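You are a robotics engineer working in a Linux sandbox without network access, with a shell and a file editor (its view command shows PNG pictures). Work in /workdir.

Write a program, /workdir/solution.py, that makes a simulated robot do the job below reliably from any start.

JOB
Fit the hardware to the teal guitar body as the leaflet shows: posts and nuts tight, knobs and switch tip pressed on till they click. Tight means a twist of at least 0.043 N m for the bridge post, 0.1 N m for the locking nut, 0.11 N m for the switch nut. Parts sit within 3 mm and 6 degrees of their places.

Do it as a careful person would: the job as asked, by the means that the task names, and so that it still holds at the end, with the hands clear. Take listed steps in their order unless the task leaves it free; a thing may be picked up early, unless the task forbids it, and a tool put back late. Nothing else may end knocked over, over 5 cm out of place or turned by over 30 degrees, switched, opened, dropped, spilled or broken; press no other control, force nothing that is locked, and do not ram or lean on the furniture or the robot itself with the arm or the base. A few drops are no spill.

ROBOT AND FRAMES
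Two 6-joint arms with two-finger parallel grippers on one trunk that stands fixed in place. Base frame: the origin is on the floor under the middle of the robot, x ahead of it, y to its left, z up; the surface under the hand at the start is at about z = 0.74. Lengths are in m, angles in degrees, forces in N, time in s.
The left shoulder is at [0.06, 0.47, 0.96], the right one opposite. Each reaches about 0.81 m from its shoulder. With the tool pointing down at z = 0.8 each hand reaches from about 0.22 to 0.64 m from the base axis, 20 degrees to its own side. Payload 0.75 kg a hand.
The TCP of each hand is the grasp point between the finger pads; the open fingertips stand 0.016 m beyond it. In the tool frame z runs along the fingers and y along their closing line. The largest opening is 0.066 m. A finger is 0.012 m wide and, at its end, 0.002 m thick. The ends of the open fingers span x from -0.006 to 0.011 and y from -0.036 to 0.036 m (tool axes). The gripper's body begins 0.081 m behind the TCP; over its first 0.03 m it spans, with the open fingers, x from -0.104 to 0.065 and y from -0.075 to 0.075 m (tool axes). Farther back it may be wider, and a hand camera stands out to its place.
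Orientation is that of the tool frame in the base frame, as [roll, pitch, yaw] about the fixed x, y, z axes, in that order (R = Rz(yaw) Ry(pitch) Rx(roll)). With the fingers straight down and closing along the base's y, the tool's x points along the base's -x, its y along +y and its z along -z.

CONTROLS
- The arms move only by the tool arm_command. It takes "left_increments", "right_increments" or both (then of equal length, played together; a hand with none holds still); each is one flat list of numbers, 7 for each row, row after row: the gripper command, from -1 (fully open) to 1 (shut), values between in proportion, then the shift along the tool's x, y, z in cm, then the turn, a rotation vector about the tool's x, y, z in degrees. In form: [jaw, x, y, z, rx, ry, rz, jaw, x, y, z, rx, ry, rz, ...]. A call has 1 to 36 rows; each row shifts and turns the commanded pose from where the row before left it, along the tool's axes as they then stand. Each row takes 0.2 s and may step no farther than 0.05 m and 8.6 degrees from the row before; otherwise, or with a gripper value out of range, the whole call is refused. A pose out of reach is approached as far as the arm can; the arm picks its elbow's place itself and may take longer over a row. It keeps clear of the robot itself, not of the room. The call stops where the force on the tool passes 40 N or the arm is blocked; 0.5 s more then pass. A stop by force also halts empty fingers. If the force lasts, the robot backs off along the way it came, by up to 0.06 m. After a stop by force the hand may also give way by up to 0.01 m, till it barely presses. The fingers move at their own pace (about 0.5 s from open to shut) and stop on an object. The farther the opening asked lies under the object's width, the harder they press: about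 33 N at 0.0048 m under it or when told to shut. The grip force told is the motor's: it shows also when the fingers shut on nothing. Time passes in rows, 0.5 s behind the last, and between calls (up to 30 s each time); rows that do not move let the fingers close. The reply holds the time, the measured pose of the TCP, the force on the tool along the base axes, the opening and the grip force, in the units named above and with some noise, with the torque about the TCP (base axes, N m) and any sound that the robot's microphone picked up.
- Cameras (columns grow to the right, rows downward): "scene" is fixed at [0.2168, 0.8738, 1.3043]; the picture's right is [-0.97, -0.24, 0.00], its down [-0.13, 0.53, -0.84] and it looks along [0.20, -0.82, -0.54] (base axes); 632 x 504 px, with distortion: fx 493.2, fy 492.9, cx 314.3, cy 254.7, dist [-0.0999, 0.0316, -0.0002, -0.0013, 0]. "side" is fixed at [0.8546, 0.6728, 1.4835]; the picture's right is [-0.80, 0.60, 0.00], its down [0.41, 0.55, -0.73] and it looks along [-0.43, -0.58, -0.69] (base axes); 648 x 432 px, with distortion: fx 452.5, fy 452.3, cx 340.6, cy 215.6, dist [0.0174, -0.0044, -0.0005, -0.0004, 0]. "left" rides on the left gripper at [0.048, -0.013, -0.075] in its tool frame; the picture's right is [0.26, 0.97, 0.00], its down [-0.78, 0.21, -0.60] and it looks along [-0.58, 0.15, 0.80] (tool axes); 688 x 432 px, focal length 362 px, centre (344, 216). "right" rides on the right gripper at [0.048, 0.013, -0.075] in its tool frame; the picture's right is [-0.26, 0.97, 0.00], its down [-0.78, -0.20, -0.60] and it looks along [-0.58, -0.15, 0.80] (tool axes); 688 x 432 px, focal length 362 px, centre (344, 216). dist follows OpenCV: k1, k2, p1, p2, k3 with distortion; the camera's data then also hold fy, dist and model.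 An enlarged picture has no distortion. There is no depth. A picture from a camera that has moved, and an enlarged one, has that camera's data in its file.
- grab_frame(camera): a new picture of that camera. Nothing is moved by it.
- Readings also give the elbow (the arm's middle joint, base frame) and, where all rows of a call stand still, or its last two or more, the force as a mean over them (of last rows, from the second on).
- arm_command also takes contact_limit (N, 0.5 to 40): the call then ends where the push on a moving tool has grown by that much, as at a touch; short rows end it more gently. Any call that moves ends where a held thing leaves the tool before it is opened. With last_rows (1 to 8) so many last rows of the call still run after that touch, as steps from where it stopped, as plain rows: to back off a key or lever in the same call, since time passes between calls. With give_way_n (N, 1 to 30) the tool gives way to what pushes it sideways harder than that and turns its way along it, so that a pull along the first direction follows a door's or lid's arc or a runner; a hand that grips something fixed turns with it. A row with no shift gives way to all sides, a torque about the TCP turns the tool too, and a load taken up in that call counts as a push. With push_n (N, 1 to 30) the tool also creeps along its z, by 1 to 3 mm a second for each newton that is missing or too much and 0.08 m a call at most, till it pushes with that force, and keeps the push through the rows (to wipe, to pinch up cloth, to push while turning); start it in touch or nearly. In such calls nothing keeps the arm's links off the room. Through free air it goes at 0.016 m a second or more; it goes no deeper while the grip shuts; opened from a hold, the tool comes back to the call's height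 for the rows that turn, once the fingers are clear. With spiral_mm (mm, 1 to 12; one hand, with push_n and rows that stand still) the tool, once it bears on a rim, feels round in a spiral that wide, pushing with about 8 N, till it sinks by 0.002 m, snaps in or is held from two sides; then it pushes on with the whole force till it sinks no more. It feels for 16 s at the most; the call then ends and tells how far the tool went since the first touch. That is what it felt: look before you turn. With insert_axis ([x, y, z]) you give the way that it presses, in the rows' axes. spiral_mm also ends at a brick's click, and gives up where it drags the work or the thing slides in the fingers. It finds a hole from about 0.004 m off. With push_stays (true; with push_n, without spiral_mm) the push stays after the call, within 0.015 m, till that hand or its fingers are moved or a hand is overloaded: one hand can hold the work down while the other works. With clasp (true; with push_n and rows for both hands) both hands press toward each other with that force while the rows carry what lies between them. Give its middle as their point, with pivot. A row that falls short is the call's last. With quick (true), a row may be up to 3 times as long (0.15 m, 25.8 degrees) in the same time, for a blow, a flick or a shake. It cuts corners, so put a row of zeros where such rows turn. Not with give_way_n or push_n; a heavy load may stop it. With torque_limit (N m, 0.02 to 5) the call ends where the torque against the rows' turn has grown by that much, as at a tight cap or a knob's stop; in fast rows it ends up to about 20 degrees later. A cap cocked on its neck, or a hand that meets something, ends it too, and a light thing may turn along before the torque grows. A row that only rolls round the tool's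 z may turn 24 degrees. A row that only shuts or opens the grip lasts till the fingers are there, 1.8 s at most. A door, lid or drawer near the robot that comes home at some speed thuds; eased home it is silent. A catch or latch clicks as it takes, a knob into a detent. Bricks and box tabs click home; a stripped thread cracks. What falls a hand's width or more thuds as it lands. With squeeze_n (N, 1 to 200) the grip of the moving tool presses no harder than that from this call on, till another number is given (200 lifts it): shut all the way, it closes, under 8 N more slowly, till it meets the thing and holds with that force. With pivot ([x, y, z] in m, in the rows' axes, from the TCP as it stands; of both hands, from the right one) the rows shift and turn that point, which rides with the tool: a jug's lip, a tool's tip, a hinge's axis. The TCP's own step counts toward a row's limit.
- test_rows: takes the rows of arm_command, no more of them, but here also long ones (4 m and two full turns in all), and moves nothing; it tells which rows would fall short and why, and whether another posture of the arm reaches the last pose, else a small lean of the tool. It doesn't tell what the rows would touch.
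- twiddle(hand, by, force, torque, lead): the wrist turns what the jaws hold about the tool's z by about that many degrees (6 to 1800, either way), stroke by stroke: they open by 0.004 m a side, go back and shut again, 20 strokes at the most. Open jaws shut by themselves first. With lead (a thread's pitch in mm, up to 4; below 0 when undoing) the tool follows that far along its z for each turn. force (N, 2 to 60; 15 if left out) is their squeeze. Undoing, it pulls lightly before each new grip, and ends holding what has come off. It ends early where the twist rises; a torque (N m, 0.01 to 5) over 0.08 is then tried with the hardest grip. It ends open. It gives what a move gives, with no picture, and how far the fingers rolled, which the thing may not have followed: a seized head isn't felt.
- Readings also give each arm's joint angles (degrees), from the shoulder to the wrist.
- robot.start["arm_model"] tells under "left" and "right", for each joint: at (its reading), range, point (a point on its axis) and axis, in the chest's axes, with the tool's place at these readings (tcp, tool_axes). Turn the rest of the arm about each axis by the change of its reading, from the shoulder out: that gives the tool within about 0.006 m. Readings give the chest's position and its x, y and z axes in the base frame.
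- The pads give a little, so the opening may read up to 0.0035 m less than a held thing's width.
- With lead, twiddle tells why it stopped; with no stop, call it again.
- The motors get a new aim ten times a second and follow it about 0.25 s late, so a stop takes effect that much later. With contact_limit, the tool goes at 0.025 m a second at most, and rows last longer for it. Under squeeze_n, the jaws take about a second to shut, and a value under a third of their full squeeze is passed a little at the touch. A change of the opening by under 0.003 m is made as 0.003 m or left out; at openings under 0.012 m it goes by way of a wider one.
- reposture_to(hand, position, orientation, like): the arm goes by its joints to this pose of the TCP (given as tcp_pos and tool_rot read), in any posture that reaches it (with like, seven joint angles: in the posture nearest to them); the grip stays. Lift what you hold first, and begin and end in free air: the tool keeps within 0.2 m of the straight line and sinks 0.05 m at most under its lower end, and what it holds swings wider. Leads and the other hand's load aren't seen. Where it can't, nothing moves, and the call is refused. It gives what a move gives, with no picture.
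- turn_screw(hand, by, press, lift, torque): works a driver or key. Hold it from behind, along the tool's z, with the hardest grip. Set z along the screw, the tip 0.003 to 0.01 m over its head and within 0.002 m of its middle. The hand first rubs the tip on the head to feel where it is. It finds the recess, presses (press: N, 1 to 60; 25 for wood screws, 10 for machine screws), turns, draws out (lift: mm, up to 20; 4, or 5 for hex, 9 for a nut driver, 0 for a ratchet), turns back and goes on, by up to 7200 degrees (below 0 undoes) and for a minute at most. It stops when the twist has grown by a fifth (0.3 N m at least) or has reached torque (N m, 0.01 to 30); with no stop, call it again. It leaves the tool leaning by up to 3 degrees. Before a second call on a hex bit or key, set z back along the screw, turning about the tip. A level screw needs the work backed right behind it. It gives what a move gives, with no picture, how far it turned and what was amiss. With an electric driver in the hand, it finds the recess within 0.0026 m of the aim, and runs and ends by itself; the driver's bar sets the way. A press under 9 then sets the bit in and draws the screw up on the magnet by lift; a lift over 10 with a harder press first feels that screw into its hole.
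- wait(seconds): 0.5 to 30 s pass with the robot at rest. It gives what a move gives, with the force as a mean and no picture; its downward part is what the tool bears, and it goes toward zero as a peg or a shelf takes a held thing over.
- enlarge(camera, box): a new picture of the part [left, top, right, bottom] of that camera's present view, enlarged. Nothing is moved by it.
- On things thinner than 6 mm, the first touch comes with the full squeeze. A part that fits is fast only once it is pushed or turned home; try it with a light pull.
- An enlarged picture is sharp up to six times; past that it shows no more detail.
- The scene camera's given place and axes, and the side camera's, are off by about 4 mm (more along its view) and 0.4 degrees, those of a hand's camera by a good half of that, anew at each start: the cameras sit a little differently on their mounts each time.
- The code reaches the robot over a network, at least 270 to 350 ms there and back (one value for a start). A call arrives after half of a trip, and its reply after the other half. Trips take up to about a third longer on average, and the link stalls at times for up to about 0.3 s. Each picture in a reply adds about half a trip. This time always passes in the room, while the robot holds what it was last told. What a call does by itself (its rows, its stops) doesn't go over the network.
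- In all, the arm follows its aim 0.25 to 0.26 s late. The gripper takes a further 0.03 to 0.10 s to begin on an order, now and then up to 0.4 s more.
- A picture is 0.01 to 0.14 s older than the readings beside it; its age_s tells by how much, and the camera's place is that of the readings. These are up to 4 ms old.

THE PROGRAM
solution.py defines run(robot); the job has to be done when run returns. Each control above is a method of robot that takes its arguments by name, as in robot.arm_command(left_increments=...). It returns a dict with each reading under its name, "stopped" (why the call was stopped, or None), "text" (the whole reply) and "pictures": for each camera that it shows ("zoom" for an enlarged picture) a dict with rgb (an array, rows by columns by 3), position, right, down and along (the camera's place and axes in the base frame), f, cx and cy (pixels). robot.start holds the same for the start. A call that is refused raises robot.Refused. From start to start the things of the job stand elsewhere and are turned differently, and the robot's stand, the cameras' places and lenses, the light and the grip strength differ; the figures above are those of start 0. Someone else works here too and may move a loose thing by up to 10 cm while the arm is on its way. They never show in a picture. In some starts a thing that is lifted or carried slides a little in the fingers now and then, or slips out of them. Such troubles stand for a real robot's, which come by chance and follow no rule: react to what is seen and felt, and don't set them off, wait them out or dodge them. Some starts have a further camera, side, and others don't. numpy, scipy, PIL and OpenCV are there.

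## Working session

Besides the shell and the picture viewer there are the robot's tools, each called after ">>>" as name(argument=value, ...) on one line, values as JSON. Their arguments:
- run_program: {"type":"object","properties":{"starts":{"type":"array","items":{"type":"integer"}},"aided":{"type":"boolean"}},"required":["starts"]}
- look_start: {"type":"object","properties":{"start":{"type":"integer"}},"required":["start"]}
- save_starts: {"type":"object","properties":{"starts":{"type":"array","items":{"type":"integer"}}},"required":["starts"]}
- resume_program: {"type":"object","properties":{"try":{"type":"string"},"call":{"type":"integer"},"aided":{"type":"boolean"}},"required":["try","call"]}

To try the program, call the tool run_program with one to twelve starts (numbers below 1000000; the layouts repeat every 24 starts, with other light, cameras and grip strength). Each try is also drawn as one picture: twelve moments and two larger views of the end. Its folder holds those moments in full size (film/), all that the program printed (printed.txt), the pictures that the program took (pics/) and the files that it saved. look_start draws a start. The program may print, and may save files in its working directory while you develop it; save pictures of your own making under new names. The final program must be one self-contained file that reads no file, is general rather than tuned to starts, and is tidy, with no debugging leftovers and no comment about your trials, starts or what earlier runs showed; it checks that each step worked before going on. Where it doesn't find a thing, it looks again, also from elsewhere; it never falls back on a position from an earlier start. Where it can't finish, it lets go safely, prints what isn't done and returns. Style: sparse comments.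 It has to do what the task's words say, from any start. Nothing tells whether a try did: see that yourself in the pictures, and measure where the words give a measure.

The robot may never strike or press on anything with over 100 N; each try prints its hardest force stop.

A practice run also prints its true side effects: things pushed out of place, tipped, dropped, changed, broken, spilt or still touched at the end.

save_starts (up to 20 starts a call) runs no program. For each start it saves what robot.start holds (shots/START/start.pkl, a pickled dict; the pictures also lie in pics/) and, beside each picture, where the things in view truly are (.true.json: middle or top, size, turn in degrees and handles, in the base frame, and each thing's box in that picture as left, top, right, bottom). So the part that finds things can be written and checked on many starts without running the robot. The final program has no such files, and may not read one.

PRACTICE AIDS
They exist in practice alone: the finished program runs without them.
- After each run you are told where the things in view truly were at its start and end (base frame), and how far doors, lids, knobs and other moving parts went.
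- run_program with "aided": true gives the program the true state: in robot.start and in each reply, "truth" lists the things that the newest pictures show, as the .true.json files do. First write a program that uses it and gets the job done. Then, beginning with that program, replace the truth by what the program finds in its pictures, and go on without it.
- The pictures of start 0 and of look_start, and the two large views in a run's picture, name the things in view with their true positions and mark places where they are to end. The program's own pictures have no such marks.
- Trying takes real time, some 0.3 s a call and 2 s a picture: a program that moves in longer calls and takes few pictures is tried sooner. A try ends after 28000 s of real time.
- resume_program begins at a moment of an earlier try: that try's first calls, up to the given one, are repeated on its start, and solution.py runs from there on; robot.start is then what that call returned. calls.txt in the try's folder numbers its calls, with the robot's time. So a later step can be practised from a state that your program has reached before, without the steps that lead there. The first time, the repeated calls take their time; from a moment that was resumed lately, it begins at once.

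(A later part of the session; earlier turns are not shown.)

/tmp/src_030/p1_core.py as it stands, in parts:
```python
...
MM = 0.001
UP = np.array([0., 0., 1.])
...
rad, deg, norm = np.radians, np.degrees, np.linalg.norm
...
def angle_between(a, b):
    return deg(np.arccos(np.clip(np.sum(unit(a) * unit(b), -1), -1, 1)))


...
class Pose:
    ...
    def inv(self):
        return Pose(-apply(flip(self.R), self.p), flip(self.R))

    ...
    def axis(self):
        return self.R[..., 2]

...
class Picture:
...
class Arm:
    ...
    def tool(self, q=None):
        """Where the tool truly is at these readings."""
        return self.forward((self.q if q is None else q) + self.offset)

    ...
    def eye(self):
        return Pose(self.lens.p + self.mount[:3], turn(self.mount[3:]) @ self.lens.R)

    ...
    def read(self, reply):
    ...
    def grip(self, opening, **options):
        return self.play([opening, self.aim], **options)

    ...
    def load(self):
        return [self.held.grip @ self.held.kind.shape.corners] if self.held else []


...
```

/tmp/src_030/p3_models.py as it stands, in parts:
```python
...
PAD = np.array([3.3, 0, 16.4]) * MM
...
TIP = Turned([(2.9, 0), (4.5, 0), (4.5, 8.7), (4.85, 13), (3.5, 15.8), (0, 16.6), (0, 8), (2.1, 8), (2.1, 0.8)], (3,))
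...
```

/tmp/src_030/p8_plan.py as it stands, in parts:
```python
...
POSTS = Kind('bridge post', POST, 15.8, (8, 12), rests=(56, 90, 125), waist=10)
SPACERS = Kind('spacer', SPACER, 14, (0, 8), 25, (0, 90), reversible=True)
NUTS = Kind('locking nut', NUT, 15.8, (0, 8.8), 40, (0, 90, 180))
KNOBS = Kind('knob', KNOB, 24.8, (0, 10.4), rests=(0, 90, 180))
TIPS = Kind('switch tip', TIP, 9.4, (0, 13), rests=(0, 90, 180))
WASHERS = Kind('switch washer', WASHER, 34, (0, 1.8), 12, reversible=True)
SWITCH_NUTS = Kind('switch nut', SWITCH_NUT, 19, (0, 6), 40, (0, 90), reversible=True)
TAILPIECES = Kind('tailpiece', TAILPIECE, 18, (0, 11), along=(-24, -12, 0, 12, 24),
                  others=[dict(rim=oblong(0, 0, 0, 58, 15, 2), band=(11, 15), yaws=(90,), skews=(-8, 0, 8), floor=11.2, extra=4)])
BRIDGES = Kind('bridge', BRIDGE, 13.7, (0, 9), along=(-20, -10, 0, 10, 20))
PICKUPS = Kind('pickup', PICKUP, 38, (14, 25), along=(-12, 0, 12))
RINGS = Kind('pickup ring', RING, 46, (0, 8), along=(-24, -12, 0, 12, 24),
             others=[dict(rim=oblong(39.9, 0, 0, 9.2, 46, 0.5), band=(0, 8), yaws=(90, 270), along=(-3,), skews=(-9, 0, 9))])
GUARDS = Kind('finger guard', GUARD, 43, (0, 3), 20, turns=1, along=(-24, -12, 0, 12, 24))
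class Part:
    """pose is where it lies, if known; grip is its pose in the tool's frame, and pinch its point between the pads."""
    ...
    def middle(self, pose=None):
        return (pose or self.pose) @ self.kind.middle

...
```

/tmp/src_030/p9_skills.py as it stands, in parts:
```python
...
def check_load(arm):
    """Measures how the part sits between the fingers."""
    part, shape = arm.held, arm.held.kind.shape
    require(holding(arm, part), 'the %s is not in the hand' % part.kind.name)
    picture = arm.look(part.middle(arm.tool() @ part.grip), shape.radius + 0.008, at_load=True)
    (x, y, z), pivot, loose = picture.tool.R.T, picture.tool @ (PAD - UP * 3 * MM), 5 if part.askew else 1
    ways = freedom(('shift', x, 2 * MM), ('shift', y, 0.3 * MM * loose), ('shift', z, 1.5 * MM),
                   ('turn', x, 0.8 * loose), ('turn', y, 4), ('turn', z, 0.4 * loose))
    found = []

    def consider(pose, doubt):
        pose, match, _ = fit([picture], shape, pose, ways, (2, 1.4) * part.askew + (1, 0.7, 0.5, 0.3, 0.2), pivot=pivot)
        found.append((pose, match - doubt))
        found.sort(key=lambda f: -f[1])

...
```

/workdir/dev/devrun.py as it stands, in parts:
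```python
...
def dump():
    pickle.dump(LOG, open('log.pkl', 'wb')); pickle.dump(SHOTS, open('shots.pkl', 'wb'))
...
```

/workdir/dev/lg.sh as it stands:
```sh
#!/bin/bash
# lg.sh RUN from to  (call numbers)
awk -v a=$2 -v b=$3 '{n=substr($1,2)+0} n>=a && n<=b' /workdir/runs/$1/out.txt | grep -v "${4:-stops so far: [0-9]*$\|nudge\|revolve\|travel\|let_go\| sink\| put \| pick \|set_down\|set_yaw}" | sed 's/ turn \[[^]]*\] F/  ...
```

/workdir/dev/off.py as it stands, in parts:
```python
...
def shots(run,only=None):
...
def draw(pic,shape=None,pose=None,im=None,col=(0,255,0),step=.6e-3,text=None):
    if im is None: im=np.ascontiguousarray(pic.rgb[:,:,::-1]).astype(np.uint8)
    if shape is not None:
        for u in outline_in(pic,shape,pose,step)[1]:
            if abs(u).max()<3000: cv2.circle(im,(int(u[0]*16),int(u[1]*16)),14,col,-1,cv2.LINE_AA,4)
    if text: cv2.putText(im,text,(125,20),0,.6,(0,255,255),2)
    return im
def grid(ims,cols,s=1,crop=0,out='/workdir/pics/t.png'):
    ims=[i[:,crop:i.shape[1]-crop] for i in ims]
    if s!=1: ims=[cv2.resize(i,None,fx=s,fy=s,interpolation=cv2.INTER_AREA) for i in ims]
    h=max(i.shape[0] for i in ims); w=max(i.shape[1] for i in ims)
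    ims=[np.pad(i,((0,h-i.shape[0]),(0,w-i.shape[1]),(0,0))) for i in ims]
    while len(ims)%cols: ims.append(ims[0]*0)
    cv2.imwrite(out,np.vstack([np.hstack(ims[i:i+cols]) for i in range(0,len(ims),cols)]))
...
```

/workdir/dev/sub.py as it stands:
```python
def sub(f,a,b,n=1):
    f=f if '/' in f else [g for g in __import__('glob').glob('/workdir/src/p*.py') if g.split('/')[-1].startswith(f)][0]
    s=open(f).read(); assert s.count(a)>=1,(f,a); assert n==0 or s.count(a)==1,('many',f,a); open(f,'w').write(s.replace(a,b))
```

```bash
cd /workdir; n=$(grep "===== TIPS" runs/030_start38/out.txt | head -1 | sed 's/^\[\([0-9]*\).*/\1/'); dev/lg.sh 030_start38 $n 9999 | head -40; for r in 44 46; do n=$(grep "===== TIPS" runs/030_start$r/out.txt | head -1 | sed 's/^\[\([0-9]*\).*/\1/'); dev/lg.sh 030_start$r $n 9999 | grep "plan_\|check_load\|RESULT\|heard"; done
```

```text
[1572 3038s] spot 0s (P[399.3 17.5 791.9] t0.0 y-90.2, 0.7665) s265 was P[399.2 17.7 791.6] t0.0 y-90.0
[1572 3038s] fit_part 222s 
[1572 3038s] RESULT KNOBS ok 222
[1572 3038s] ===== TIPS
[1572 3038s] plan_take 0s (left, P[329.6 222. 744.2] t88.8 y-3.6, P[13.2 0. 3.2] t90.0 y180.0, 0.0094) switch tip
[1575 3050s] spot 0s (P[330. 222.3 743.7] t88.8 y-3.6, 0.8009) s266 was P[329.6 222. 744.2] t88.8 y-3.6
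[1580 3059s] home 6s miss [-1.81 0.69 0.18]
[1583 3062s] check_load 0s 0.8412 s267 grip [-4.5 0.03 -3.84] axis [ 1. -0. -0.02] q[ 44. 23. 116. -3. 42. 38.] open 7.8 sq 33
[1583 3062s] plan_place 0s Place(P[456. 291.7 754.4] t90.0 y90.0) 
[1585 3068s] aim_by 6s [0. 0. 0.] s267
[1586 3068s] check_load 0s 0.7891 s268 grip [-4.43 0.04 -3.95] axis [ 1. 0. -0.02] q[ 24. 32. 101. -3. 47. -69.] open 7.8 sq 33
[1594 3080s] home 9s miss [ 0.72 -0.55 0.32]
[1603 3092s] spot 0s (P[459.3 290.4 753.8] t90.0 y-27.2, 0.783) s269 was P[456. 291.7 754.4] t90.0 y-26.6
[1603 3092s] plan_take 0s (left, P[459.3 290.4 753.8] t90.0 y89.4, P[-9.6 0. 20.8] t135.0 y180.0, 0.0094) switch tip
[1606 3102s] spot 0s (P[459.2 290.5 753.5] t90.0 y89.4, 0.8767) s270 was P[459.3 290.4 753.8] t90.0 y89.4
[1610 3110s] home 5s miss [-1.27 0.82 0.67]
[1613 3113s] check_load 0s 0.7238 s271 grip [ 5.27 -0.03 3.11] axis [-0.68 0. -0.73] q[ 5. 34. 108. 56. 55. 48.] open 8.2 sq 33
[1613 3113s] plan_place 0s Place(P[340. -20. 739.7] t0.0 y0.0) 
[1616 3125s] aim_by 12s [0. 0. 0.] s271
[1617 3125s] check_load 0s 0.8107 s272 grip [5.22 0.03 2.88] axis [-0.66 0. -0.75] q[ 73. 45. 90. -74. 28. 100.] open 8.2 sq 33
[1620 3131s] home 3s miss [ 0.74 -0.54 0.32]
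[1625 3138s] spot 0s (P[340.4 -19.8 739.2] t0.0 y-30.0, 0.7628) s273 was P[340. -20. 739.7] t0.0 y-30.0
[1625 3138s] plan_take 0s (right, P[340.4 -19.8 739.2] t0.0 y60.0, P[ 1.5 0. 20. ] t172.5 y180.0, 0.0094) switch tip
[1629 3151s] spot 0s (P[339.9 -19.5 738.9] t0.0 y60.0, 0.8703) s274 was P[340.4 -19.8 739.2] t0.0 y60.0
[1633 3158s] home 5s miss [-0.67 0.62 -0.6 ]
[1636 3161s] check_load 0s 0.3527 s275 grip [ 0.95 -0.1 2.62] axis [ 0.33 0. -0.94] q[58. 42. 78. -1. 53. 1.] open 8.2 sq 33
[1636 3161s] plan_place 0s Place(P[ 574.2 -180.1 801.7] t0.0 y0.4) 
[1639 3168s] aim_by 7s [-0.84 0.46 1.16] s276
[1640 3168s] check_load 0s 0.472 s277 grip [ 1.61 -0.11 1.72] axis [-0.09 0. -1. ] q[ 38. 49. 58. -21. 69. -103.] open 8.2 sq 33
[1642 3174s] recover 5s 
[1642 3174s] plan_place 0s Place(P[ 574.2 -180.1 801.7] t0.0 y0.4) 
[1645 3179s] aim_by 6s [-0.57 -0.29 1.11] s278
[1646 3179s] check_load 0s 0.7134 s279 grip [ 1.64 -0.08 1.64] axis [-0.1 -0. -1. ] q[31. 56. 42. -1. 79. 3.] open 8.2 sq 33
[1655 3193s] home 11s miss [ 0.76 -0.13 0.98]
[1657 3196s] bear 2.0 got [ 0.08 -0.14 -0.84] z 810.0 F [-6.9 -4.8 3.9]
[1658 3197s] bear 2.0 got [ 0.08 -0.02 -0.13] z 809.9 F [-9.2 -5. 5. ]
[1659 3199s] bear 4.5 got [-0.13 -0.04 -0.75] z 809.1 F [-1.4 -1. 10.3]
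[1660 3200s] bear 2.0 got [ 0.13 0.11 -0.32] z 808.8 F [-9.6 -4.6 9.1]
[1661 3201s] bear 4.5 got [ 0.08 0.02 -0.24] z 808.6 F [-2.4 -2.5 12.8]
[1661 3201s] settle 7s 0.001485 
[1585 2988s] RESULT KNOBS ok 54
[1585 2988s] plan_take 0s (left, P[585.4 284.4 753.9] t89.8 y-88.8, P[-13.2 0. 9.8] t90.0 y0.0, 0.0094) switch tip
[1594 3006s] check_load 0s 0.7189 s246 grip [ 6.58 0. -3.78] axis [-1. -0. -0.03] q[ 21. 53. 55. -2. 72. -68.] open 8.3 sq 33
[1594 3006s] plan_place 0s Place(P[438.1 270.1 754.1] t90.0 y45.0) 
[1597 3013s] check_load 0s 0.7941 s247 grip [ 6.58 0.01 -3.59] axis [-1. -0. -0.04] q[26. 33. 99. -0. 49. 70.] open 8.3 sq 33
[1605 3024s] plan_take 0s (left, P[438.2 270.1 753.5] t90.0 y-71.0, P[14.3 0. 16.1] t135.0 y180.0, 0.0094) switch tip
[1615 3045s] check_load 0s 0.2821 s250 grip [-2.47 -0. 2.47] axis [ 0.72 0. -0.7 ] q[ 11. 46. 82. 34. 83. -139.] open 8.1 sq 33
[1615 3045s] plan_place 0s Place(P[408. 0. 788.9] t0.0 y0.0) 
[1618 3055s] check_load 0s 0.6941 s251 grip [-4.92 0.1 1.46] axis [ 0.69 -0. -0.72] q[42. 38. 89. 61. 38. 84.] open 8.1 sq 34
[1638 3083s] plan_take 0s (right, P[408.8 0. 788.9] t0.0 y15.0, P[ 1.5 0. 20. ] t172.5 y180.0, 0.0094) switch tip
[1650 3105s] check_load 0s 0.5944 s254 grip [1.1 0.13 3.48] axis [-0.12 0. -0.99] q[54. 52. 49. -2. 73. 38.] open 8.1 sq 33
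[1650 3105s] plan_place 0s Place(P[ 564.1 -238.4 801.9] t0.0 y-0.4) 
[1654 3111s] check_load 0s 0.676 s256 grip [1.02 0.1 3.68] axis [-0.12 0. -0.99] q[23. 42. 67. 2. 63. 6.] open 8.1 sq 33
[1669 3132s] >> arm_command heard: snap
[1673 3137s] RESULT TIPS ok 149
[1591 3045s] RESULT KNOBS ok 49
[1591 3045s] plan_take 0s (left, P[564.9 349.5 754.2] t88.3 y-128.1, P[14.9 0. 17.3] t127.5 y180.0, 0.0094) switch tip
[1608 3075s] check_load 0s 0.6177 s321 grip [-9.43 -0.82 2.88] axis [ 0.79 0. -0.62] q[ 2. 64. 40. 30. 95. -126.] open 8.1 sq 33
[1608 3075s] plan_place 0s Place(P[460. 312. 750.1] t0.0 y0.0) 
[1611 3084s] check_load 0s 0.5747 s322 grip [-9.81 -0.3 3.8 ] axis [ 0.75 -0. -0.66] q[ -1. 33. 118. 83. 48. 39.] open 8.1 sq 33
[1620 3097s] plan_take 0s (left, P[459.6 311.6 750.7] t0.0 y-30.0, P[ 3.3 0. 19.7] t180.0 y180.0, 0.0094) switch tip
[1630 3118s] check_load 0s 0.4718 s325 grip [-1.17 -0.23 3.7 ] axis [ 0.01 -0. -1. ] q[ 21. 29. 100. 3. 48. -7.] open 8.1 sq 33
[1630 3118s] plan_place 0s Place(P[280. -20. 740.6] t0.0 y0.0) 
[1633 3127s] check_load 0s 0.4588 s326 grip [-1.16 -0.14 3.97] axis [ 0. -0. -1.] q[ 67. 52. 62. 2. 63. -36.] open 8.1 sq 34
[1640 3138s] plan_take 0s (right, P[279.1 -19.8 740.6] t0.0 y30.0, P[ 3.3 0. 19.7] t180.0 y180.0, 0.0094) switch tip
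[1651 3160s] check_load 0s 0.5535 s329 grip [-1.19 0.07 3.81] axis [ 0.01 0. -1. ] q[64. 42. 79. -2. 59. 34.] open 8.1 sq 33
[1651 3160s] plan_place 0s Place(P[ 512.9 -178.7 802.6] t0.0 y0.4) 
[1655 3167s] check_load 0s 0.592 s331 grip [-0.9 0.11 4.58] axis [ 0.02 0. -1. ] q[34. 47. 59. -2. 75. 3.] open 8.1 sq 34
[1664 3180s] >> arm_command heard: snap
[1668 3186s] RESULT TIPS ok 141
```

```bash
cd /workdir; cat dev/ov.py; python dev/ov.py 030_start45 3 0.7 271 273 275 277 263 267; cp pics/t.png pics/t1.png; python dev/ov.py 030_start38 3 0.7 275 277 279
```

```text
# ov.py RUN cols scale idx...   (idx 'n' raw with r suffix)
exec(open('/workdir/dev/off.py').read())
def shape_of(n): return Above(shape_of(n[0]),n[1]) if isinstance(n,tuple) else globals()[n]
def load_shot(run,i):
    s=pickle.load(open(run+'/shots.pkl','rb'))[i]; f=glob.glob('%s/s%03d_*'%(run,i))[0]
    p=Picture(cv2.imread(f)[:,:,::-1].copy(),s['f'],s['c'],Pose(s['p'],s['R'])); p.__dict__.update({k:v for k,v in s.items() if k not in('p','R','tool')}); p.tool=Pose(*s['tool']); return p
if __name__=='__main__':
    run='/workdir/runs/'+sys.argv[1]; ims=[]
    for a in sys.argv[4:]:
        i=int(a.rstrip('r')); p=load_shot(run,i); im=draw(p); im=np.uint8(255*(im/255)**.7); t=''
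        if p.__dict__.get('fits') and not a.endswith('r'):
            f=max(p.fits,key=lambda f:f[3]); t='%.2f %.2f'%(f[3],f[4])
            if f[0]: draw(p,shape_of(f[0]),Pose(f[1],f[2]),im,step=1.2e-3)
            cs,_=cv2.findContours(p.free(),cv2.RETR_LIST,cv2.CHAIN_APPROX_SIMPLE); cv2.drawContours(im,cs,-1,(255,0,255),1)
        cv2.putText(im,'%d %s %s'%(i,p.name,t),(5,20),0,.7,(0,255,255),2); ims.append(im)
    grid(ims,int(sys.argv[2]),float(sys.argv[3]))
```

View /workdir/pics/t1.png

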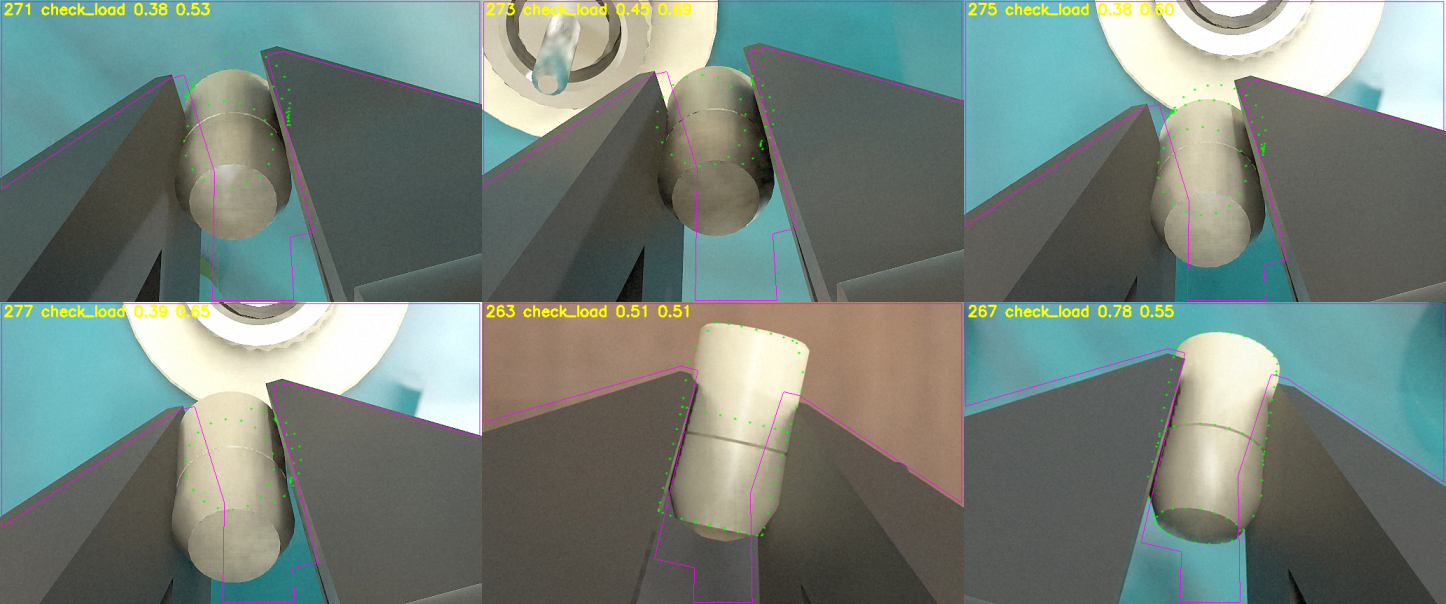

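```bash
cd /workdir; cat src/p2_vision.py
```

```text
# ---------------------------------------------------------------- edge models

class Turned:
    """A solid of revolution, from its outline of (radius, height) in mm, walked with the inside on the left."""

    def __init__(self, outline, faint=()):
        self.outline = np.array(outline, float) * MM
        self.faint, self.cache = faint, {}
        self.radius, self.height = self.outline.max(0)
        self.solid = np.zeros((600, 250), np.uint8)
        cv2.fillPoly(self.solid, [np.round(self.outline * 1e4 + [10, 100]).astype(np.int32)], 1)
        self.solid[:, :11] = self.solid[:, 11:12]
        self.solid = cv2.erode(self.solid, np.ones((3, 3), np.uint8))
        r, z = resample(self.outline, 0.7 * MM)[0].T
        self.cloud = np.vstack([circle(0, 0, z, r, 8 + int(9000 * r)) for r, z in zip(r, z)])
        self.corners = np.vstack([circle(0, 0, z, r, 12) for r, z in cv2.convexHull(np.float32(self.outline))[:, 0] if r > 0])

    def edges(self, eye, step):
        """Points and tangents of the creases and silhouettes that show from eye."""
        eye = eye - UP * self.height / 2
        key = tilt, far, step = 4 * round(deg(np.arctan2(np.hypot(*eye[:2]), eye[2])) / 4), round(np.log2(norm(eye))), step
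        if key not in self.cache:
            self.cache[key] = self.trace(about(1, rad(tilt)) @ UP * 2. ** far + UP * self.height / 2, step)
        return self.cache[key] @ about(2, -np.arctan2(eye[1], eye[0]))

    def trace(self, eye, step):
        points, tangents = [], []
        for i, ((r, z), (r1, z1)) in enumerate(zip(self.outline, np.roll(self.outline, -1, 0))):
            if r > 0 and i not in self.faint:
                a = np.linspace(0, 2 * np.pi, max(8, int(2 * np.pi * r / step)), endpoint=False)
                points.append(np.c_[r * np.cos(a), r * np.sin(a), np.full(len(a), z)])
                tangents.append(np.c_[-np.sin(a), np.cos(a), 0 * a])
            if z1 - z > 0.9 * MM and r > 0:
                c = (r + (r1 - r) / (z1 - z) * (eye[2] - z)) / max(norm(eye[:2]), 1e-6)
                n = max(1, int(np.hypot(r1 - r, z1 - z) / step))
                for side in (-1, 1) if abs(c) < 1 else ():
                    out = heading(bearing(eye) + side * deg(np.arccos(c)))
                    foot, along = out * r + UP * z, out * (r1 - r) + UP * (z1 - z)
                    points.append(foot + along * (np.arange(n)[:, None] + 0.5) / n)
                    tangents.append(np.tile(unit(along), (n, 1)))
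        edges = np.array([np.vstack(points), np.vstack(tangents)])
        return edges[:, ~self.hides(edges[0], eye)]

    def hides(self, points, eye):
        march = np.r_[0.2, 0.4, 0.7, np.arange(1, 36, 0.7)] * MM
        X = points[:, None] + unit(eye - points)[:, None] * march[:, None]
        r = np.clip(np.hypot(X[..., 0], X[..., 1]) * 1e4 + 10.5, 0, 249).astype(int)
        return self.solid[np.clip(X[..., 2] * 1e4 + 100.5, 0, 599).astype(int), r].any(1)


class Drawn:
    """Closed curves that show from above, in mm."""

    def __init__(self, *curves):
        self.curves, self.cache = curves, {}

    def edges(self, eye, step):
        if step not in self.cache:
            self.cache[step] = np.hstack([resample(np.array(c) * MM, step) for c in self.curves])
        return self.cache[step]


class Flat(Drawn):
    """A flat thing: its outline at the top, further tiers of its body, and other curves that show on it."""

    def __init__(self, outline, *marks, tiers=()):
        super().__init__(outline, *tiers, *marks)
        self.tops = [np.array(c) * MM for c in (outline, *tiers)]
        self.radius, self.height = norm(self.tops[0][:, :2], axis=1).max(), self.tops[-1][0, 2]
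        self.cloud = np.vstack([filled(c) for c in self.tops])


class Plate(Flat):
    """A flat part as it shows from any side; a wall's far rim shows where it faces the eye by more than glance."""

    def __init__(self, outline, *marks, tiers=(), holes=(), windows=(), dots=(), glance=0.65):
        super().__init__(outline, *holes, *windows, *marks, tiers=tiers)
        self.faces = [(c, UP, i <= len(tiers)) for i, c in enumerate(self.curves)] + [(level(c, 0), -UP, False) for c in holes]
        self.faces += [(level(c, 0), -UP, True) for c in (outline, *[w[::-1] for w in windows])]
        self.faces += [(c * (1, side, 1), (0, side, 0), False) for c in dots for side in (1, -1)]
        self.glance, self.rim, rim = glance, resample(self.tops[0], 0.7 * MM), resample(self.tops[0], 6 * MM)[0]
        self.cloud = np.vstack([self.cloud, filled(level(self.tops[0], 0)), *[level(self.rim[0], z) for z in np.arange(0, rim[0, 2], 0.7 * MM)]])
        self.corners = np.vstack([rim, level(rim, 0), *[resample(c, 6 * MM)[0] for c in self.tops[1:]]])

    def edges(self, eye, step):
        if step not in self.cache:
            found = [(*resample(np.array(c) * MM, step), face, wall) for c, face, wall in self.faces]
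            self.cache[step] = np.hstack([(p, t, 0 * p + face, np.cross(t, UP) * wall) for p, t, face, wall in found])
        points, _, face, wall = edges = self.cache[step]
        view = unit(eye - points)
        seen = (np.sum(face * view, 1) > 0.3 * (face[:, 2] == 0)) | (np.sum(wall * view, 1) > self.glance)
        rim, view = self.rim[0], unit(eye - self.rim[0])
        facing = np.sum(self.rim[1][:, ::-1][:, 1:] * (1, -1) * view[:, :2], 1) > 0
        ends = rim[(facing != np.roll(facing, 1)) & (abs(view[:, 2]) < np.sqrt(1 - self.glance ** 2))]
        upright = (ends * (1, 1, 0) + np.arange(step / 2, rim[0, 2], step)[:, None, None] * UP).reshape(-1, 3)
        return np.hstack([edges[:2, seen], (upright, 0 * upright + UP)])


class Group:
    """Shapes at their places, in mm."""

    def __init__(self, *members):
        self.members = [(shape, np.array(at, float) * MM) for shape, at in members]

    def edges(self, eye, step):
        found = []
        for shape, at in self.members:
            points, tangents = shape.edges(eye - at, step)
            edges = np.c_[points + at, tangents]
            for other, there in self.members:
                if isinstance(other, Turned) and there is not at and norm((there - at)[:2]) < 10 * MM:
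                    edges = edges[~other.hides(edges[:, :3] - there, eye - there)]
            found.append(edges)
        return np.split(np.vstack(found), 2, 1)


class Above:
    """What shows of a shape above a height in mm."""

    def __init__(self, shape, z):
        self.shape, self.z = shape, z * MM

    def edges(self, eye, step):
        edges = np.array(self.shape.edges(eye, step))
        return edges[:, edges[0, :, 2] > self.z]


def resample(curve, step):
    """Evenly spaced points and tangents of a closed curve."""
    closed = np.vstack([curve, curve[:1]])
    run = np.r_[0, np.cumsum(norm(np.diff(closed, axis=0), axis=1))]
    n = max(6, int(run[-1] / step))
    s = (np.arange(n) + 0.5) * run[-1] / n
    i = np.searchsorted(run, s) - 1
    along = unit(closed[i + 1] - closed[i])
    return closed[i] + along * (s - run[i])[:, None], along


def filled(curve, step=0.7 * MM):
    """Points that cover the inside of a level curve."""
    low = curve.min(0)
    cells = np.round((curve - low)[:, 1::-1] / step).astype(np.int32)
    inside = np.argwhere(cv2.fillPoly(np.zeros(cells.max(0)[::-1] + 1, np.uint8), [cells], 1))
    return low + np.c_[inside, 0 * inside[:, 0]] * step


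def level(points, z):
    return np.c_[np.array(points, float)[:, :2], np.full(len(points), z)]


def circle(x, y, z, r, n=32):
    a = np.linspace(0, 2 * np.pi, n, endpoint=False)
    return np.c_[x + r * np.cos(a), y + r * np.sin(a), 0 * a + z]


def oblong(x, y, z, length, width, corner):
    a = rad(np.arange(4)[:, None] * 90 + np.linspace(0, 90, 9)).ravel()
    sx, sy = np.repeat([1, -1, -1, 1], 9), np.repeat([1, 1, -1, -1], 9)
    points = np.c_[x + sx * (length / 2 - corner) + corner * np.cos(a), y + sy * (width / 2 - corner) + corner * np.sin(a), 0 * a + z]
    return points[norm(points - np.roll(points, 1, 0), axis=1) > 1e-6]


# ---------------------------------------------------------------- fitting

def edge_strength(tensor, nx, ny):
    across = tensor[..., 0] * nx * nx + 2 * tensor[..., 1] * nx * ny + tensor[..., 2] * ny * ny
    along = tensor[..., 0] + tensor[..., 2] - across
    return np.maximum(np.sqrt(np.maximum(across, 0)) - 1.5 * np.sqrt(np.maximum(along, 0)), 0)


def saturate(strength):
    return strength ** 2 / (strength ** 2 + 5.)


def outline_in(picture, shape, pose, step):
    """The model's edge points in the room and in the picture, with their normals there."""
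    points, tangents = shape.edges(pose.inv @ picture.pose.p, step)
    X = pose @ points
    uv = picture.project(X)
    t = unit(picture.project(X + tangents @ pose.R.T * 1e-4) - uv)
    return X, uv, np.c_[t[:, 1], -t[:, 0]]


def probe(picture, shape, pose, slack, step, within=1.):
    """Seeks the nearest picture edge across each model edge; gives its distance and how well it matches."""
    small = picture.shrunk(slack / 1.6 / picture.grain(pose.p))
    X, uv, n = outline_in(small, shape, pose, step)
    seen = small.sees(X) & (norm(X - picture.pose.p, axis=1) < within)
    X, uv, n = X[seen], uv[seen], n[seen]
    if len(X) < 6:
        return None
    grain = (X - small.pose.p) @ small.pose.axis / small.f
    spread = max(slack / np.median(grain), 0.7)
    offsets = np.linspace(-3, 3, 19) * spread
    taps = (uv[:, None] + n[:, None] * offsets[:, None]).astype(np.float32)
    s = edge_strength(cv2.remap(small.tensor, taps, None, cv2.INTER_LINEAR), n[:, :1], n[:, 1:])
    a, b, c = s[:, :-2], s[:, 1:-1], s[:, 2:]
    d = offsets[1:-1] + spread / 3 * np.clip(0.5 * (a - c) / np.minimum(a - 2 * b + c, -1e-6), -0.5, 0.5)
    match = saturate(b) * ((b >= a) & (b >= c)) * np.exp(-0.5 * (d / spread) ** 2)
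    i = np.arange(len(X)), match.argmax(1)
    across = n @ small.pose.R[:, :2].T
    rays = X - small.pose.p
    slope = across - small.pose.axis * (np.sum(across * rays, 1) / (rays @ small.pose.axis))[:, None]
    return X, slope, d[i] * grain, match[i], seen.mean()


def freedom(*ways):
    """Rows of (shift, turn) that a fit may use, each scaled to one standard deviation."""
    return np.array([np.r_[way * size, 0, 0, 0] if kind == 'shift' else np.r_[0, 0, 0, way * rad(size)]
                     for kind, way, size in ((k, np.array(w, float), s) for k, w, s in ways)])


def level_freedom(shift=0.01, height=0., yaw=0.):
    return freedom(('shift', (1, 0, 0), shift), ('shift', (0, 1, 0), shift), ('shift', UP, height), ('turn', UP, yaw))


def fit(pictures, shape, pose, ways, slacks=(0.8, 0.5, 0.3, 0.2, 0.15), step=0.6 * MM, pivot=None):
    """Refines a pose against the pictures; gives it with the share of its edges that match and that show."""
    start, x = pose, np.zeros(len(ways))
    pivot = start.p if pivot is None else pivot
    for slack in [*slacks, slacks[-1]]:
        found = [f for f in (probe(p, shape, pose, slack * MM, step) for p in pictures) if f]
        if not found:
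            return start, 0., 0.
        X, slope, d, match = (np.concatenate([f[k] for f in found]) for k in range(4))
        A = np.c_[slope, np.cross(X - pivot - (x @ ways)[:3], slope)] @ ways.T
        dx = np.zeros(len(ways))
        for _ in range(3):
            w = match / (1 + ((d - A @ dx) / (0.6 * slack * MM)) ** 2) / (2 * slack * MM) ** 2
            dx = np.linalg.solve(A.T * w @ A + np.eye(len(ways)), A.T @ (w * d) - x)
        x += dx
        move = x @ ways
        pose = start.turned(turn(move[3:]), pivot) + move[:3]
    return pose, float(match.mean()), float(np.mean([f[4] for f in found]))


def responses(small):
    """For twelve directions, how much more of an edge each pixel shows than its surroundings."""
    if 'responses' not in small.levels:
        maps = np.float32([saturate(edge_strength(small.tensor, np.cos(a), np.sin(a))) for a in np.arange(12) * np.pi / 12])
        maps = np.where(small.free() > 0, maps - cv2.blur(maps.mean(0), (7, 7)), np.float32(0.12))
        small.levels['responses'] = np.pad(maps, ((0, 0), (100, 100), (100, 100)), constant_values=0.05)
    return small.levels['responses']


def scores(small, uv, normals, r):
    """The summed response under these edge pixels, for each shift of up to r pixels."""
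    windows = np.lib.stride_tricks.sliding_window_view(responses(small), (2 * r + 1,) * 2, (1, 2))
    u, v = np.clip(np.round(uv).astype(int) + 100 - r, 0, np.array(windows.shape[2:0:-1]) - 1).T
    return windows[np.round(np.arctan2(normals[:, 1], normals[:, 0]) * 12 / np.pi).astype(int) % 12, v, u].sum(0)


def slide(picture, shape, pose, reach, grain=0.45 * MM, step=1. * MM):
    """Slides the model's picture about by up to reach; gives the best score and the pose on the same level."""
    small = picture.shrunk(grain / picture.grain(pose.p))
    X, uv, n = outline_in(small, shape, pose, step)
    r = int(min(reach / small.grain(pose.p), 48)) + 1
    _, best, _, at = cv2.minMaxLoc(scores(small, uv, n, r))
    middle = X.mean(0)
    moved = small.on_level(small.project(middle) + at - r, middle[2])
    return best / len(X), pose + (moved - middle)
```

```bash
cd /workdir; cat > dev/load.py <<'E'
exec(open('/workdir/dev/off.py').read())
SH={'POST':POSTS,'SPACER':SPACERS,'NUT':NUTS,'KNOB':KNOBS,'TIP':TIPS,'WASHER':WASHERS,'SWITCH_NUT':SWITCH_NUTS,'TAILPIECE':TAILPIECES,'BRIDGE':BRIDGES,'PICKUP':PICKUPS,'RING':RINGS,'GUARD':GUARDS}
def load_shot(run,s,i):
    f=glob.glob('%s/s%03d_*'%(run,i))[0]
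    p=Picture(cv2.imread(f)[:,:,::-1].copy(),s['f'],s['c'],Pose(s['p'],s['R'])); p.__dict__.update({k:v for k,v in s.items() if k not in('p','R','tool')}); p.tool=Pose(*s['tool']); return p
class A: pass
def redo(p,start=None,keep=(0,1,2,3)):
    q=Picture(p.rgb,p.f,p.c,p.pose); q.tool=p.tool; q.fingers=[p.fingers[k] for k in keep]
    f=p.fits[0]; part=Part(SH[f[0]]); part.grip=p.tool.inv@Pose(f[5],f[6]) if start is None else start; part.pinch=part.grip.inv@(PAD-UP*3*MM); part.width=p.opening+MM
    a=A(); a.held=part; a.opening=p.opening; a.tool=lambda:p.tool; a.look=lambda *x,**k:q
    m=check_load(a); return m,part,q
def loads(run,kinds):
    run='/workdir/runs/'+run; S=pickle.load(open(run+'/shots.pkl','rb'))
    for i,s in enumerate(S):
        if s['name']=='check_load' and s.get('fits') and s['fits'][0][0] in kinds: yield i,load_shot(run,s,i)
E
cat > /tmp/a.py <<'E'
exec(open('/workdir/dev/load.py').read())
ims=[]
for run in ('030_start45','030_start38','030_start44','030_start46'):
  for i,p in loads(run,['TIP']):
    near=1 if p.side=='right' else 0
    out=[]
    for keep in ((0,1,2,3),(near,2,3)):
        m,part,q=redo(p,None,keep); out.append('%.2f mid %s ang %5.1f'%(m,(part.middle(part.grip)-PAD)/MM,deg(np.arctan2(part.grip.axis[0],-part.grip.axis[2]))))
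    print(run[-2:],i,p.side,*out,sep=' | ')
    if run[-2:]=='45' and i>=271 or run[-2:]=='38' and i in(275,277): ims.append(draw(q,TIP,p.tool@part.grip,step=.7e-3))
grid(ims,3,.7)
E
OMP_NUM_THREADS=1 python /tmp/a.py
```

```text
45 | 263 | left | 0.45 mid [ 1.2   0.05 -1.76] ang -64.1 | 0.69 mid [ 1.27  0.26 -3.11] ang -56.4
45 | 264 | left | 0.68 mid [ 1.62  0.2  -2.86] ang -62.6 | 0.71 mid [ 1.61  0.24 -3.01] ang -61.5
45 | 267 | left | 0.78 mid [-1.64  0.35 -1.66] ang -35.7 | 0.76 mid [-1.68  0.32 -1.59] ang -35.8
45 | 268 | left | 0.72 mid [-1.67  0.32 -1.78] ang -35.1 | 0.50 mid [-1.95 -0.02 -1.26] ang -35.7
45 | 271 | right | 0.35 mid [-0.4  -0.12 -5.98] ang  -0.0 | 0.38 mid [-0.63 -0.03 -5.68] ang   1.0
45 | 273 | right | 0.35 mid [ 2.43 -0.21 -5.44] ang  26.5 | 0.33 mid [-0.71  0.01 -5.91] ang   0.6
45 | 275 | right | 0.33 mid [ 2.43 -0.   -5.44] ang  26.5 | 0.47 mid [ 0.09 -0.32 -7.45] ang   2.1
45 | 277 | right | 0.36 mid [ 2.02 -0.07 -6.23] ang  26.1 | 0.25 mid [ 2.43  0.   -5.44] ang  26.5
38 | 267 | left | 0.84 mid [ 3.79  0.03 -4.01] ang  88.8 | 0.79 mid [ 3.8   0.04 -4.04] ang  88.8
38 | 268 | left | 0.79 mid [ 3.87  0.04 -4.1 ] ang  89.0 | 0.69 mid [ 3.88  0.04 -4.13] ang  89.0
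38 | 271 | left | 0.72 mid [-0.4  -0.01 -2.95] ang -43.1 | 0.75 mid [-0.39 -0.01 -2.95] ang -42.8
38 | 272 | left | 0.81 mid [-0.26  0.06 -3.36] ang -41.3 | 0.70 mid [-0.26  0.06 -3.36] ang -41.2
38 | 275 | right | 0.35 mid [ 3.73 -0.09 -5.21] ang  19.5 | 0.33 mid [-1.03 -0.24 -4.71] ang   3.3
38 | 277 | right | 0.47 mid [ 0.83 -0.1  -6.55] ang  -5.4 | 0.54 mid [ 0.74  0.   -6.28] ang  -5.5
38 | 279 | right | 0.71 mid [ 0.83 -0.08 -6.63] ang  -5.7 | 0.58 mid [ 0.57 -0.1  -6.13] ang  -6.3
44 | 246 | left | 0.72 mid [-1.72  0.   -4.02] ang -88.4 | 0.71 mid [-1.8  -0.13 -3.93] ang -90.5
44 | 247 | left | 0.79 mid [-1.71  0.01 -3.93] ang -87.7 | 0.73 mid [-1.73 -0.05 -3.9 ] ang -87.5
44 | 250 | left | 0.28 mid [ 3.46  0.   -3.33] ang  45.7 | 0.42 mid [-2.09 -1.6  -6.38] ang  32.9
44 | 251 | left | 0.69 mid [ 0.82  0.1  -4.55] ang  43.7 | 0.73 mid [ 1.06  0.08 -5.03] ang  43.4
44 | 254 | right | 0.59 mid [ 0.11  0.15 -4.76] ang  -6.8 | 0.53 mid [ 0.12  0.15 -4.77] ang  -6.8
44 | 256 | right | 0.67 mid [-0.    0.12 -4.55] ang  -7.1 | 0.52 mid [-0.    0.12 -4.56] ang  -7.1
46 | 321 | left | 0.61 mid [-2.91 -0.81 -2.25] ang  51.8 | 0.64 mid [-2.76 -0.77 -2.51] ang  51.4
46 | 322 | left | 0.58 mid [-3.57 -0.31 -1.69] ang  48.7 | 0.75 mid [-3.55 -0.35 -1.31] ang  47.2
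46 | 325 | left | 0.47 mid [-1.12 -0.22 -4.61] ang   0.3 | 0.75 mid [-1.32 -0.37 -4.19] ang  -0.0
46 | 326 | left | 0.46 mid [-1.15 -0.17 -4.32] ang   0.0 | 0.60 mid [-1.42 -0.32 -3.92] ang  -0.2
46 | 329 | right | 0.54 mid [-1.08  0.08 -4.48] ang   0.7 | 0.55 mid [-1.15  0.09 -4.35] ang   0.6
46 | 331 | right | 0.59 mid [-0.77  0.11 -3.71] ang   0.9 | 0.52 mid [-0.87  0.11 -3.52] ang   0.7
```

View /workdir/pics/t.png

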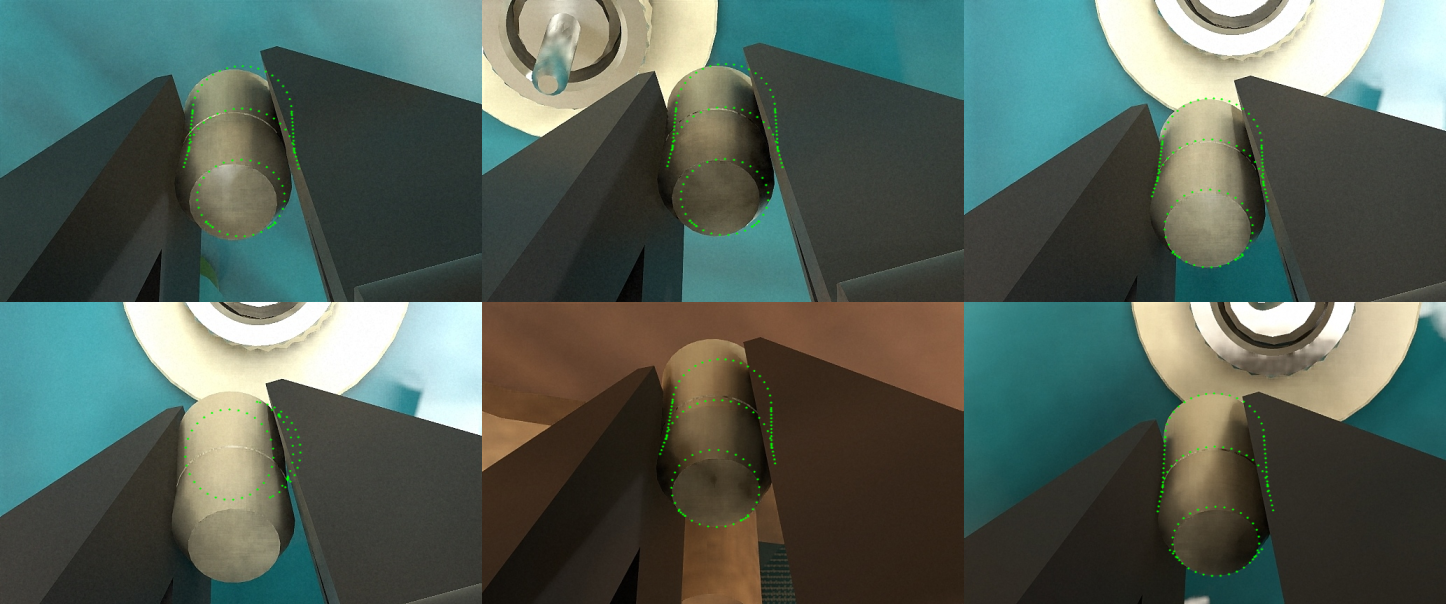

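```bash
cd /workdir; cat > /tmp/e.py <<'E'
exec(open('/workdir/dev/sub.py').read())
sub('p2','''        points, tangents = [], []
        for i, ((r, z), (r1, z1)) in enumerate(zip(self.outline, np.roll(self.outline, -1, 0))):
            if r > 0 and i not in self.faint:
                a = np.linspace(0, 2 * np.pi, max(8, int(2 * np.pi * r / step)), endpoint=False)
                points.append(np.c_[r * np.cos(a), r * np.sin(a), np.full(len(a), z)])
''','''        points, tangents = [], []
        for i, ((r, z), (r1, z1)) in enumerate(zip(self.outline, np.roll(self.outline, -1, 0))):
            if r > 0:
                a = np.linspace(0, 2 * np.pi, max(8, int(2 * np.pi * r / step)), endpoint=False)
                if i in self.faint:
                    out, (r0, z0) = eye[0] * np.cos(a) + eye[1] * np.sin(a) - r, self.outline[i - 1]
                    a = a[(out * (z - z0) > (eye[2] - z) * (r - r0)) != (out * (z1 - z) > (eye[2] - z) * (r1 - r))]
                points.append(np.c_[r * np.cos(a), r * np.sin(a), np.full(len(a), z)])
''')
E
cat > /tmp/b.py <<'E'
exec(open('/workdir/dev/load.py').read())
import multiprocessing as mp
def job(run):
  R=[]
  for i,p in loads(run,list(SH)[:7]):
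    near=1 if p.side=='right' else 0
    o=[]
    for keep in ((0,1,2,3),(near,2,3)):
        m,part,q=redo(p,None,keep); o.append((m,part.middle(part.grip)-PAD,part.grip.axis,part.grip.p))
    R.append((run,i,p.fits[0][0],p.opening,o))
  return R
if __name__=='__main__':
  R=sum(mp.Pool(4).map(job,['030_start%d'%n for n in (35,37,38,39,44,45,46,47)]),[])
  pickle.dump(R,open('/tmp/loads_%s.pkl'%sys.argv[1],'wb'))
  for k in list(SH)[:7]:
    r=[x for x in R if x[2]==k]; s='%-11s %3d'%(k,len(r))
    for v in (0,1):
        m=np.array([x[4][v][0] for x in r])
        d=np.array([(norm(a[4][v][3]-b[4][v][3])/MM,angle_between(a[4][v][2],b[4][v][2])) for a,b in zip(r,r[1:]) if a[0]==b[0] and b[1]-a[1]<=3 and abs(a[3]-b[3])<.3e-3 and norm(a[4][v][1]-b[4][v][1])<4e-3 and angle_between(a[4][v][2],b[4][v][2])<30])
        s+=' | match %.2f low %2d  d %.2f/%.2f ang %.1f/%.1f'%(m.mean(),(m<.5).sum(),*np.percentile(d[:,0],(50,85)),*np.percentile(d[:,1],(50,85)))
    print(s)
E
nproc; OMP_NUM_THREADS=1 python /tmp/b.py 0; python /tmp/e.py;  OMP_NUM_THREADS=1 python /tmp/b.py 1; sed -i "s/('shift', y, 0.3 \* MM \* loose)/('shift', y, 0.5 * MM * loose)/" src/p9_skills.py;  OMP_NUM_THREADS=1 python /tmp/b.py 2
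```

```text
2
POST         64 | match 0.70 low  7  d 0.22/0.50 ang 0.2/0.6 | match 0.68 low  6  d 0.27/0.59 ang 0.2/0.6
SPACER       35 | match 0.77 low  0  d 0.26/0.63 ang 0.2/0.5 | match 0.74 low  1  d 0.29/0.63 ang 0.2/0.5
NUT          40 | match 0.70 low  2  d 0.33/1.83 ang 0.3/2.9 | match 0.63 low  4  d 0.30/1.82 ang 0.3/2.0
KNOB         49 | match 0.69 low  3  d 0.11/1.15 ang 0.3/0.5 | match 0.70 low  3  d 0.11/1.13 ang 0.2/0.5
TIP          27 | match 0.58 low 10  d 0.30/1.11 ang 0.7/16.2 | match 0.59 low  6  d 0.59/2.26 ang 1.5/9.8
WASHER       72 | match 0.76 low  0  d 0.15/1.42 ang 0.2/0.9 | match 0.75 low  0  d 0.15/1.41 ang 0.2/1.0
SWITCH_NUT   32 | match 0.72 low  0  d 0.15/1.05 ang 0.2/1.9 | match 0.70 low  0  d 0.14/1.19 ang 0.2/1.8
POST         64 | match 0.69 low  7  d 0.23/0.57 ang 0.2/0.7 | match 0.67 low  6  d 0.31/0.53 ang 0.2/0.7
SPACER       35 | match 0.77 low  0  d 0.26/0.63 ang 0.2/0.5 | match 0.74 low  1  d 0.29/0.63 ang 0.2/0.5
NUT          40 | match 0.70 low  2  d 0.33/1.83 ang 0.3/2.9 | match 0.63 low  4  d 0.30/1.82 ang 0.3/2.0
KNOB         49 | match 0.69 low  3  d 0.11/1.15 ang 0.3/0.5 | match 0.70 low  3  d 0.11/1.13 ang 0.2/0.5
TIP          27 | match 0.58 low 10  d 0.44/1.47 ang 0.7/20.0 | match 0.58 low  6  d 0.59/2.02 ang 1.7/4.6
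WASHER       72 | match 0.76 low  0  d 0.15/1.42 ang 0.2/0.9 | match 0.75 low  0  d 0.15/1.41 ang 0.2/1.0
SWITCH_NUT   32 | match 0.72 low  0  d 0.15/1.05 ang 0.2/1.9 | match 0.70 low  0  d 0.14/1.19 ang 0.2/1.8
POST         64 | match 0.72 low  3  d 0.24/0.54 ang 0.2/0.6 | match 0.69 low  2  d 0.27/0.55 ang 0.2/0.8
SPACER       35 | match 0.78 low  0  d 0.22/0.63 ang 0.2/0.5 | match 0.74 low  0  d 0.26/0.66 ang 0.2/0.5
NUT          40 | match 0.72 low  0  d 0.22/1.90 ang 0.3/2.4 | match 0.64 low  2  d 0.21/1.89 ang 0.2/1.5
KNOB         49 | match 0.70 low  3  d 0.12/1.16 ang 0.3/0.7 | match 0.70 low  3  d 0.11/1.16 ang 0.2/0.6
TIP          27 | match 0.66 low  4  d 0.56/1.18 ang 1.0/19.2 | match 0.59 low  6  d 0.91/2.03 ang 1.7/8.2
WASHER       72 | match 0.77 low  0  d 0.12/1.42 ang 0.2/0.8 | match 0.75 low  0  d 0.11/1.40 ang 0.2/0.9
SWITCH_NUT   32 | match 0.72 low  0  d 0.14/1.15 ang 0.2/1.8 | match 0.70 low  0  d 0.16/1.30 ang 0.2/1.7
```

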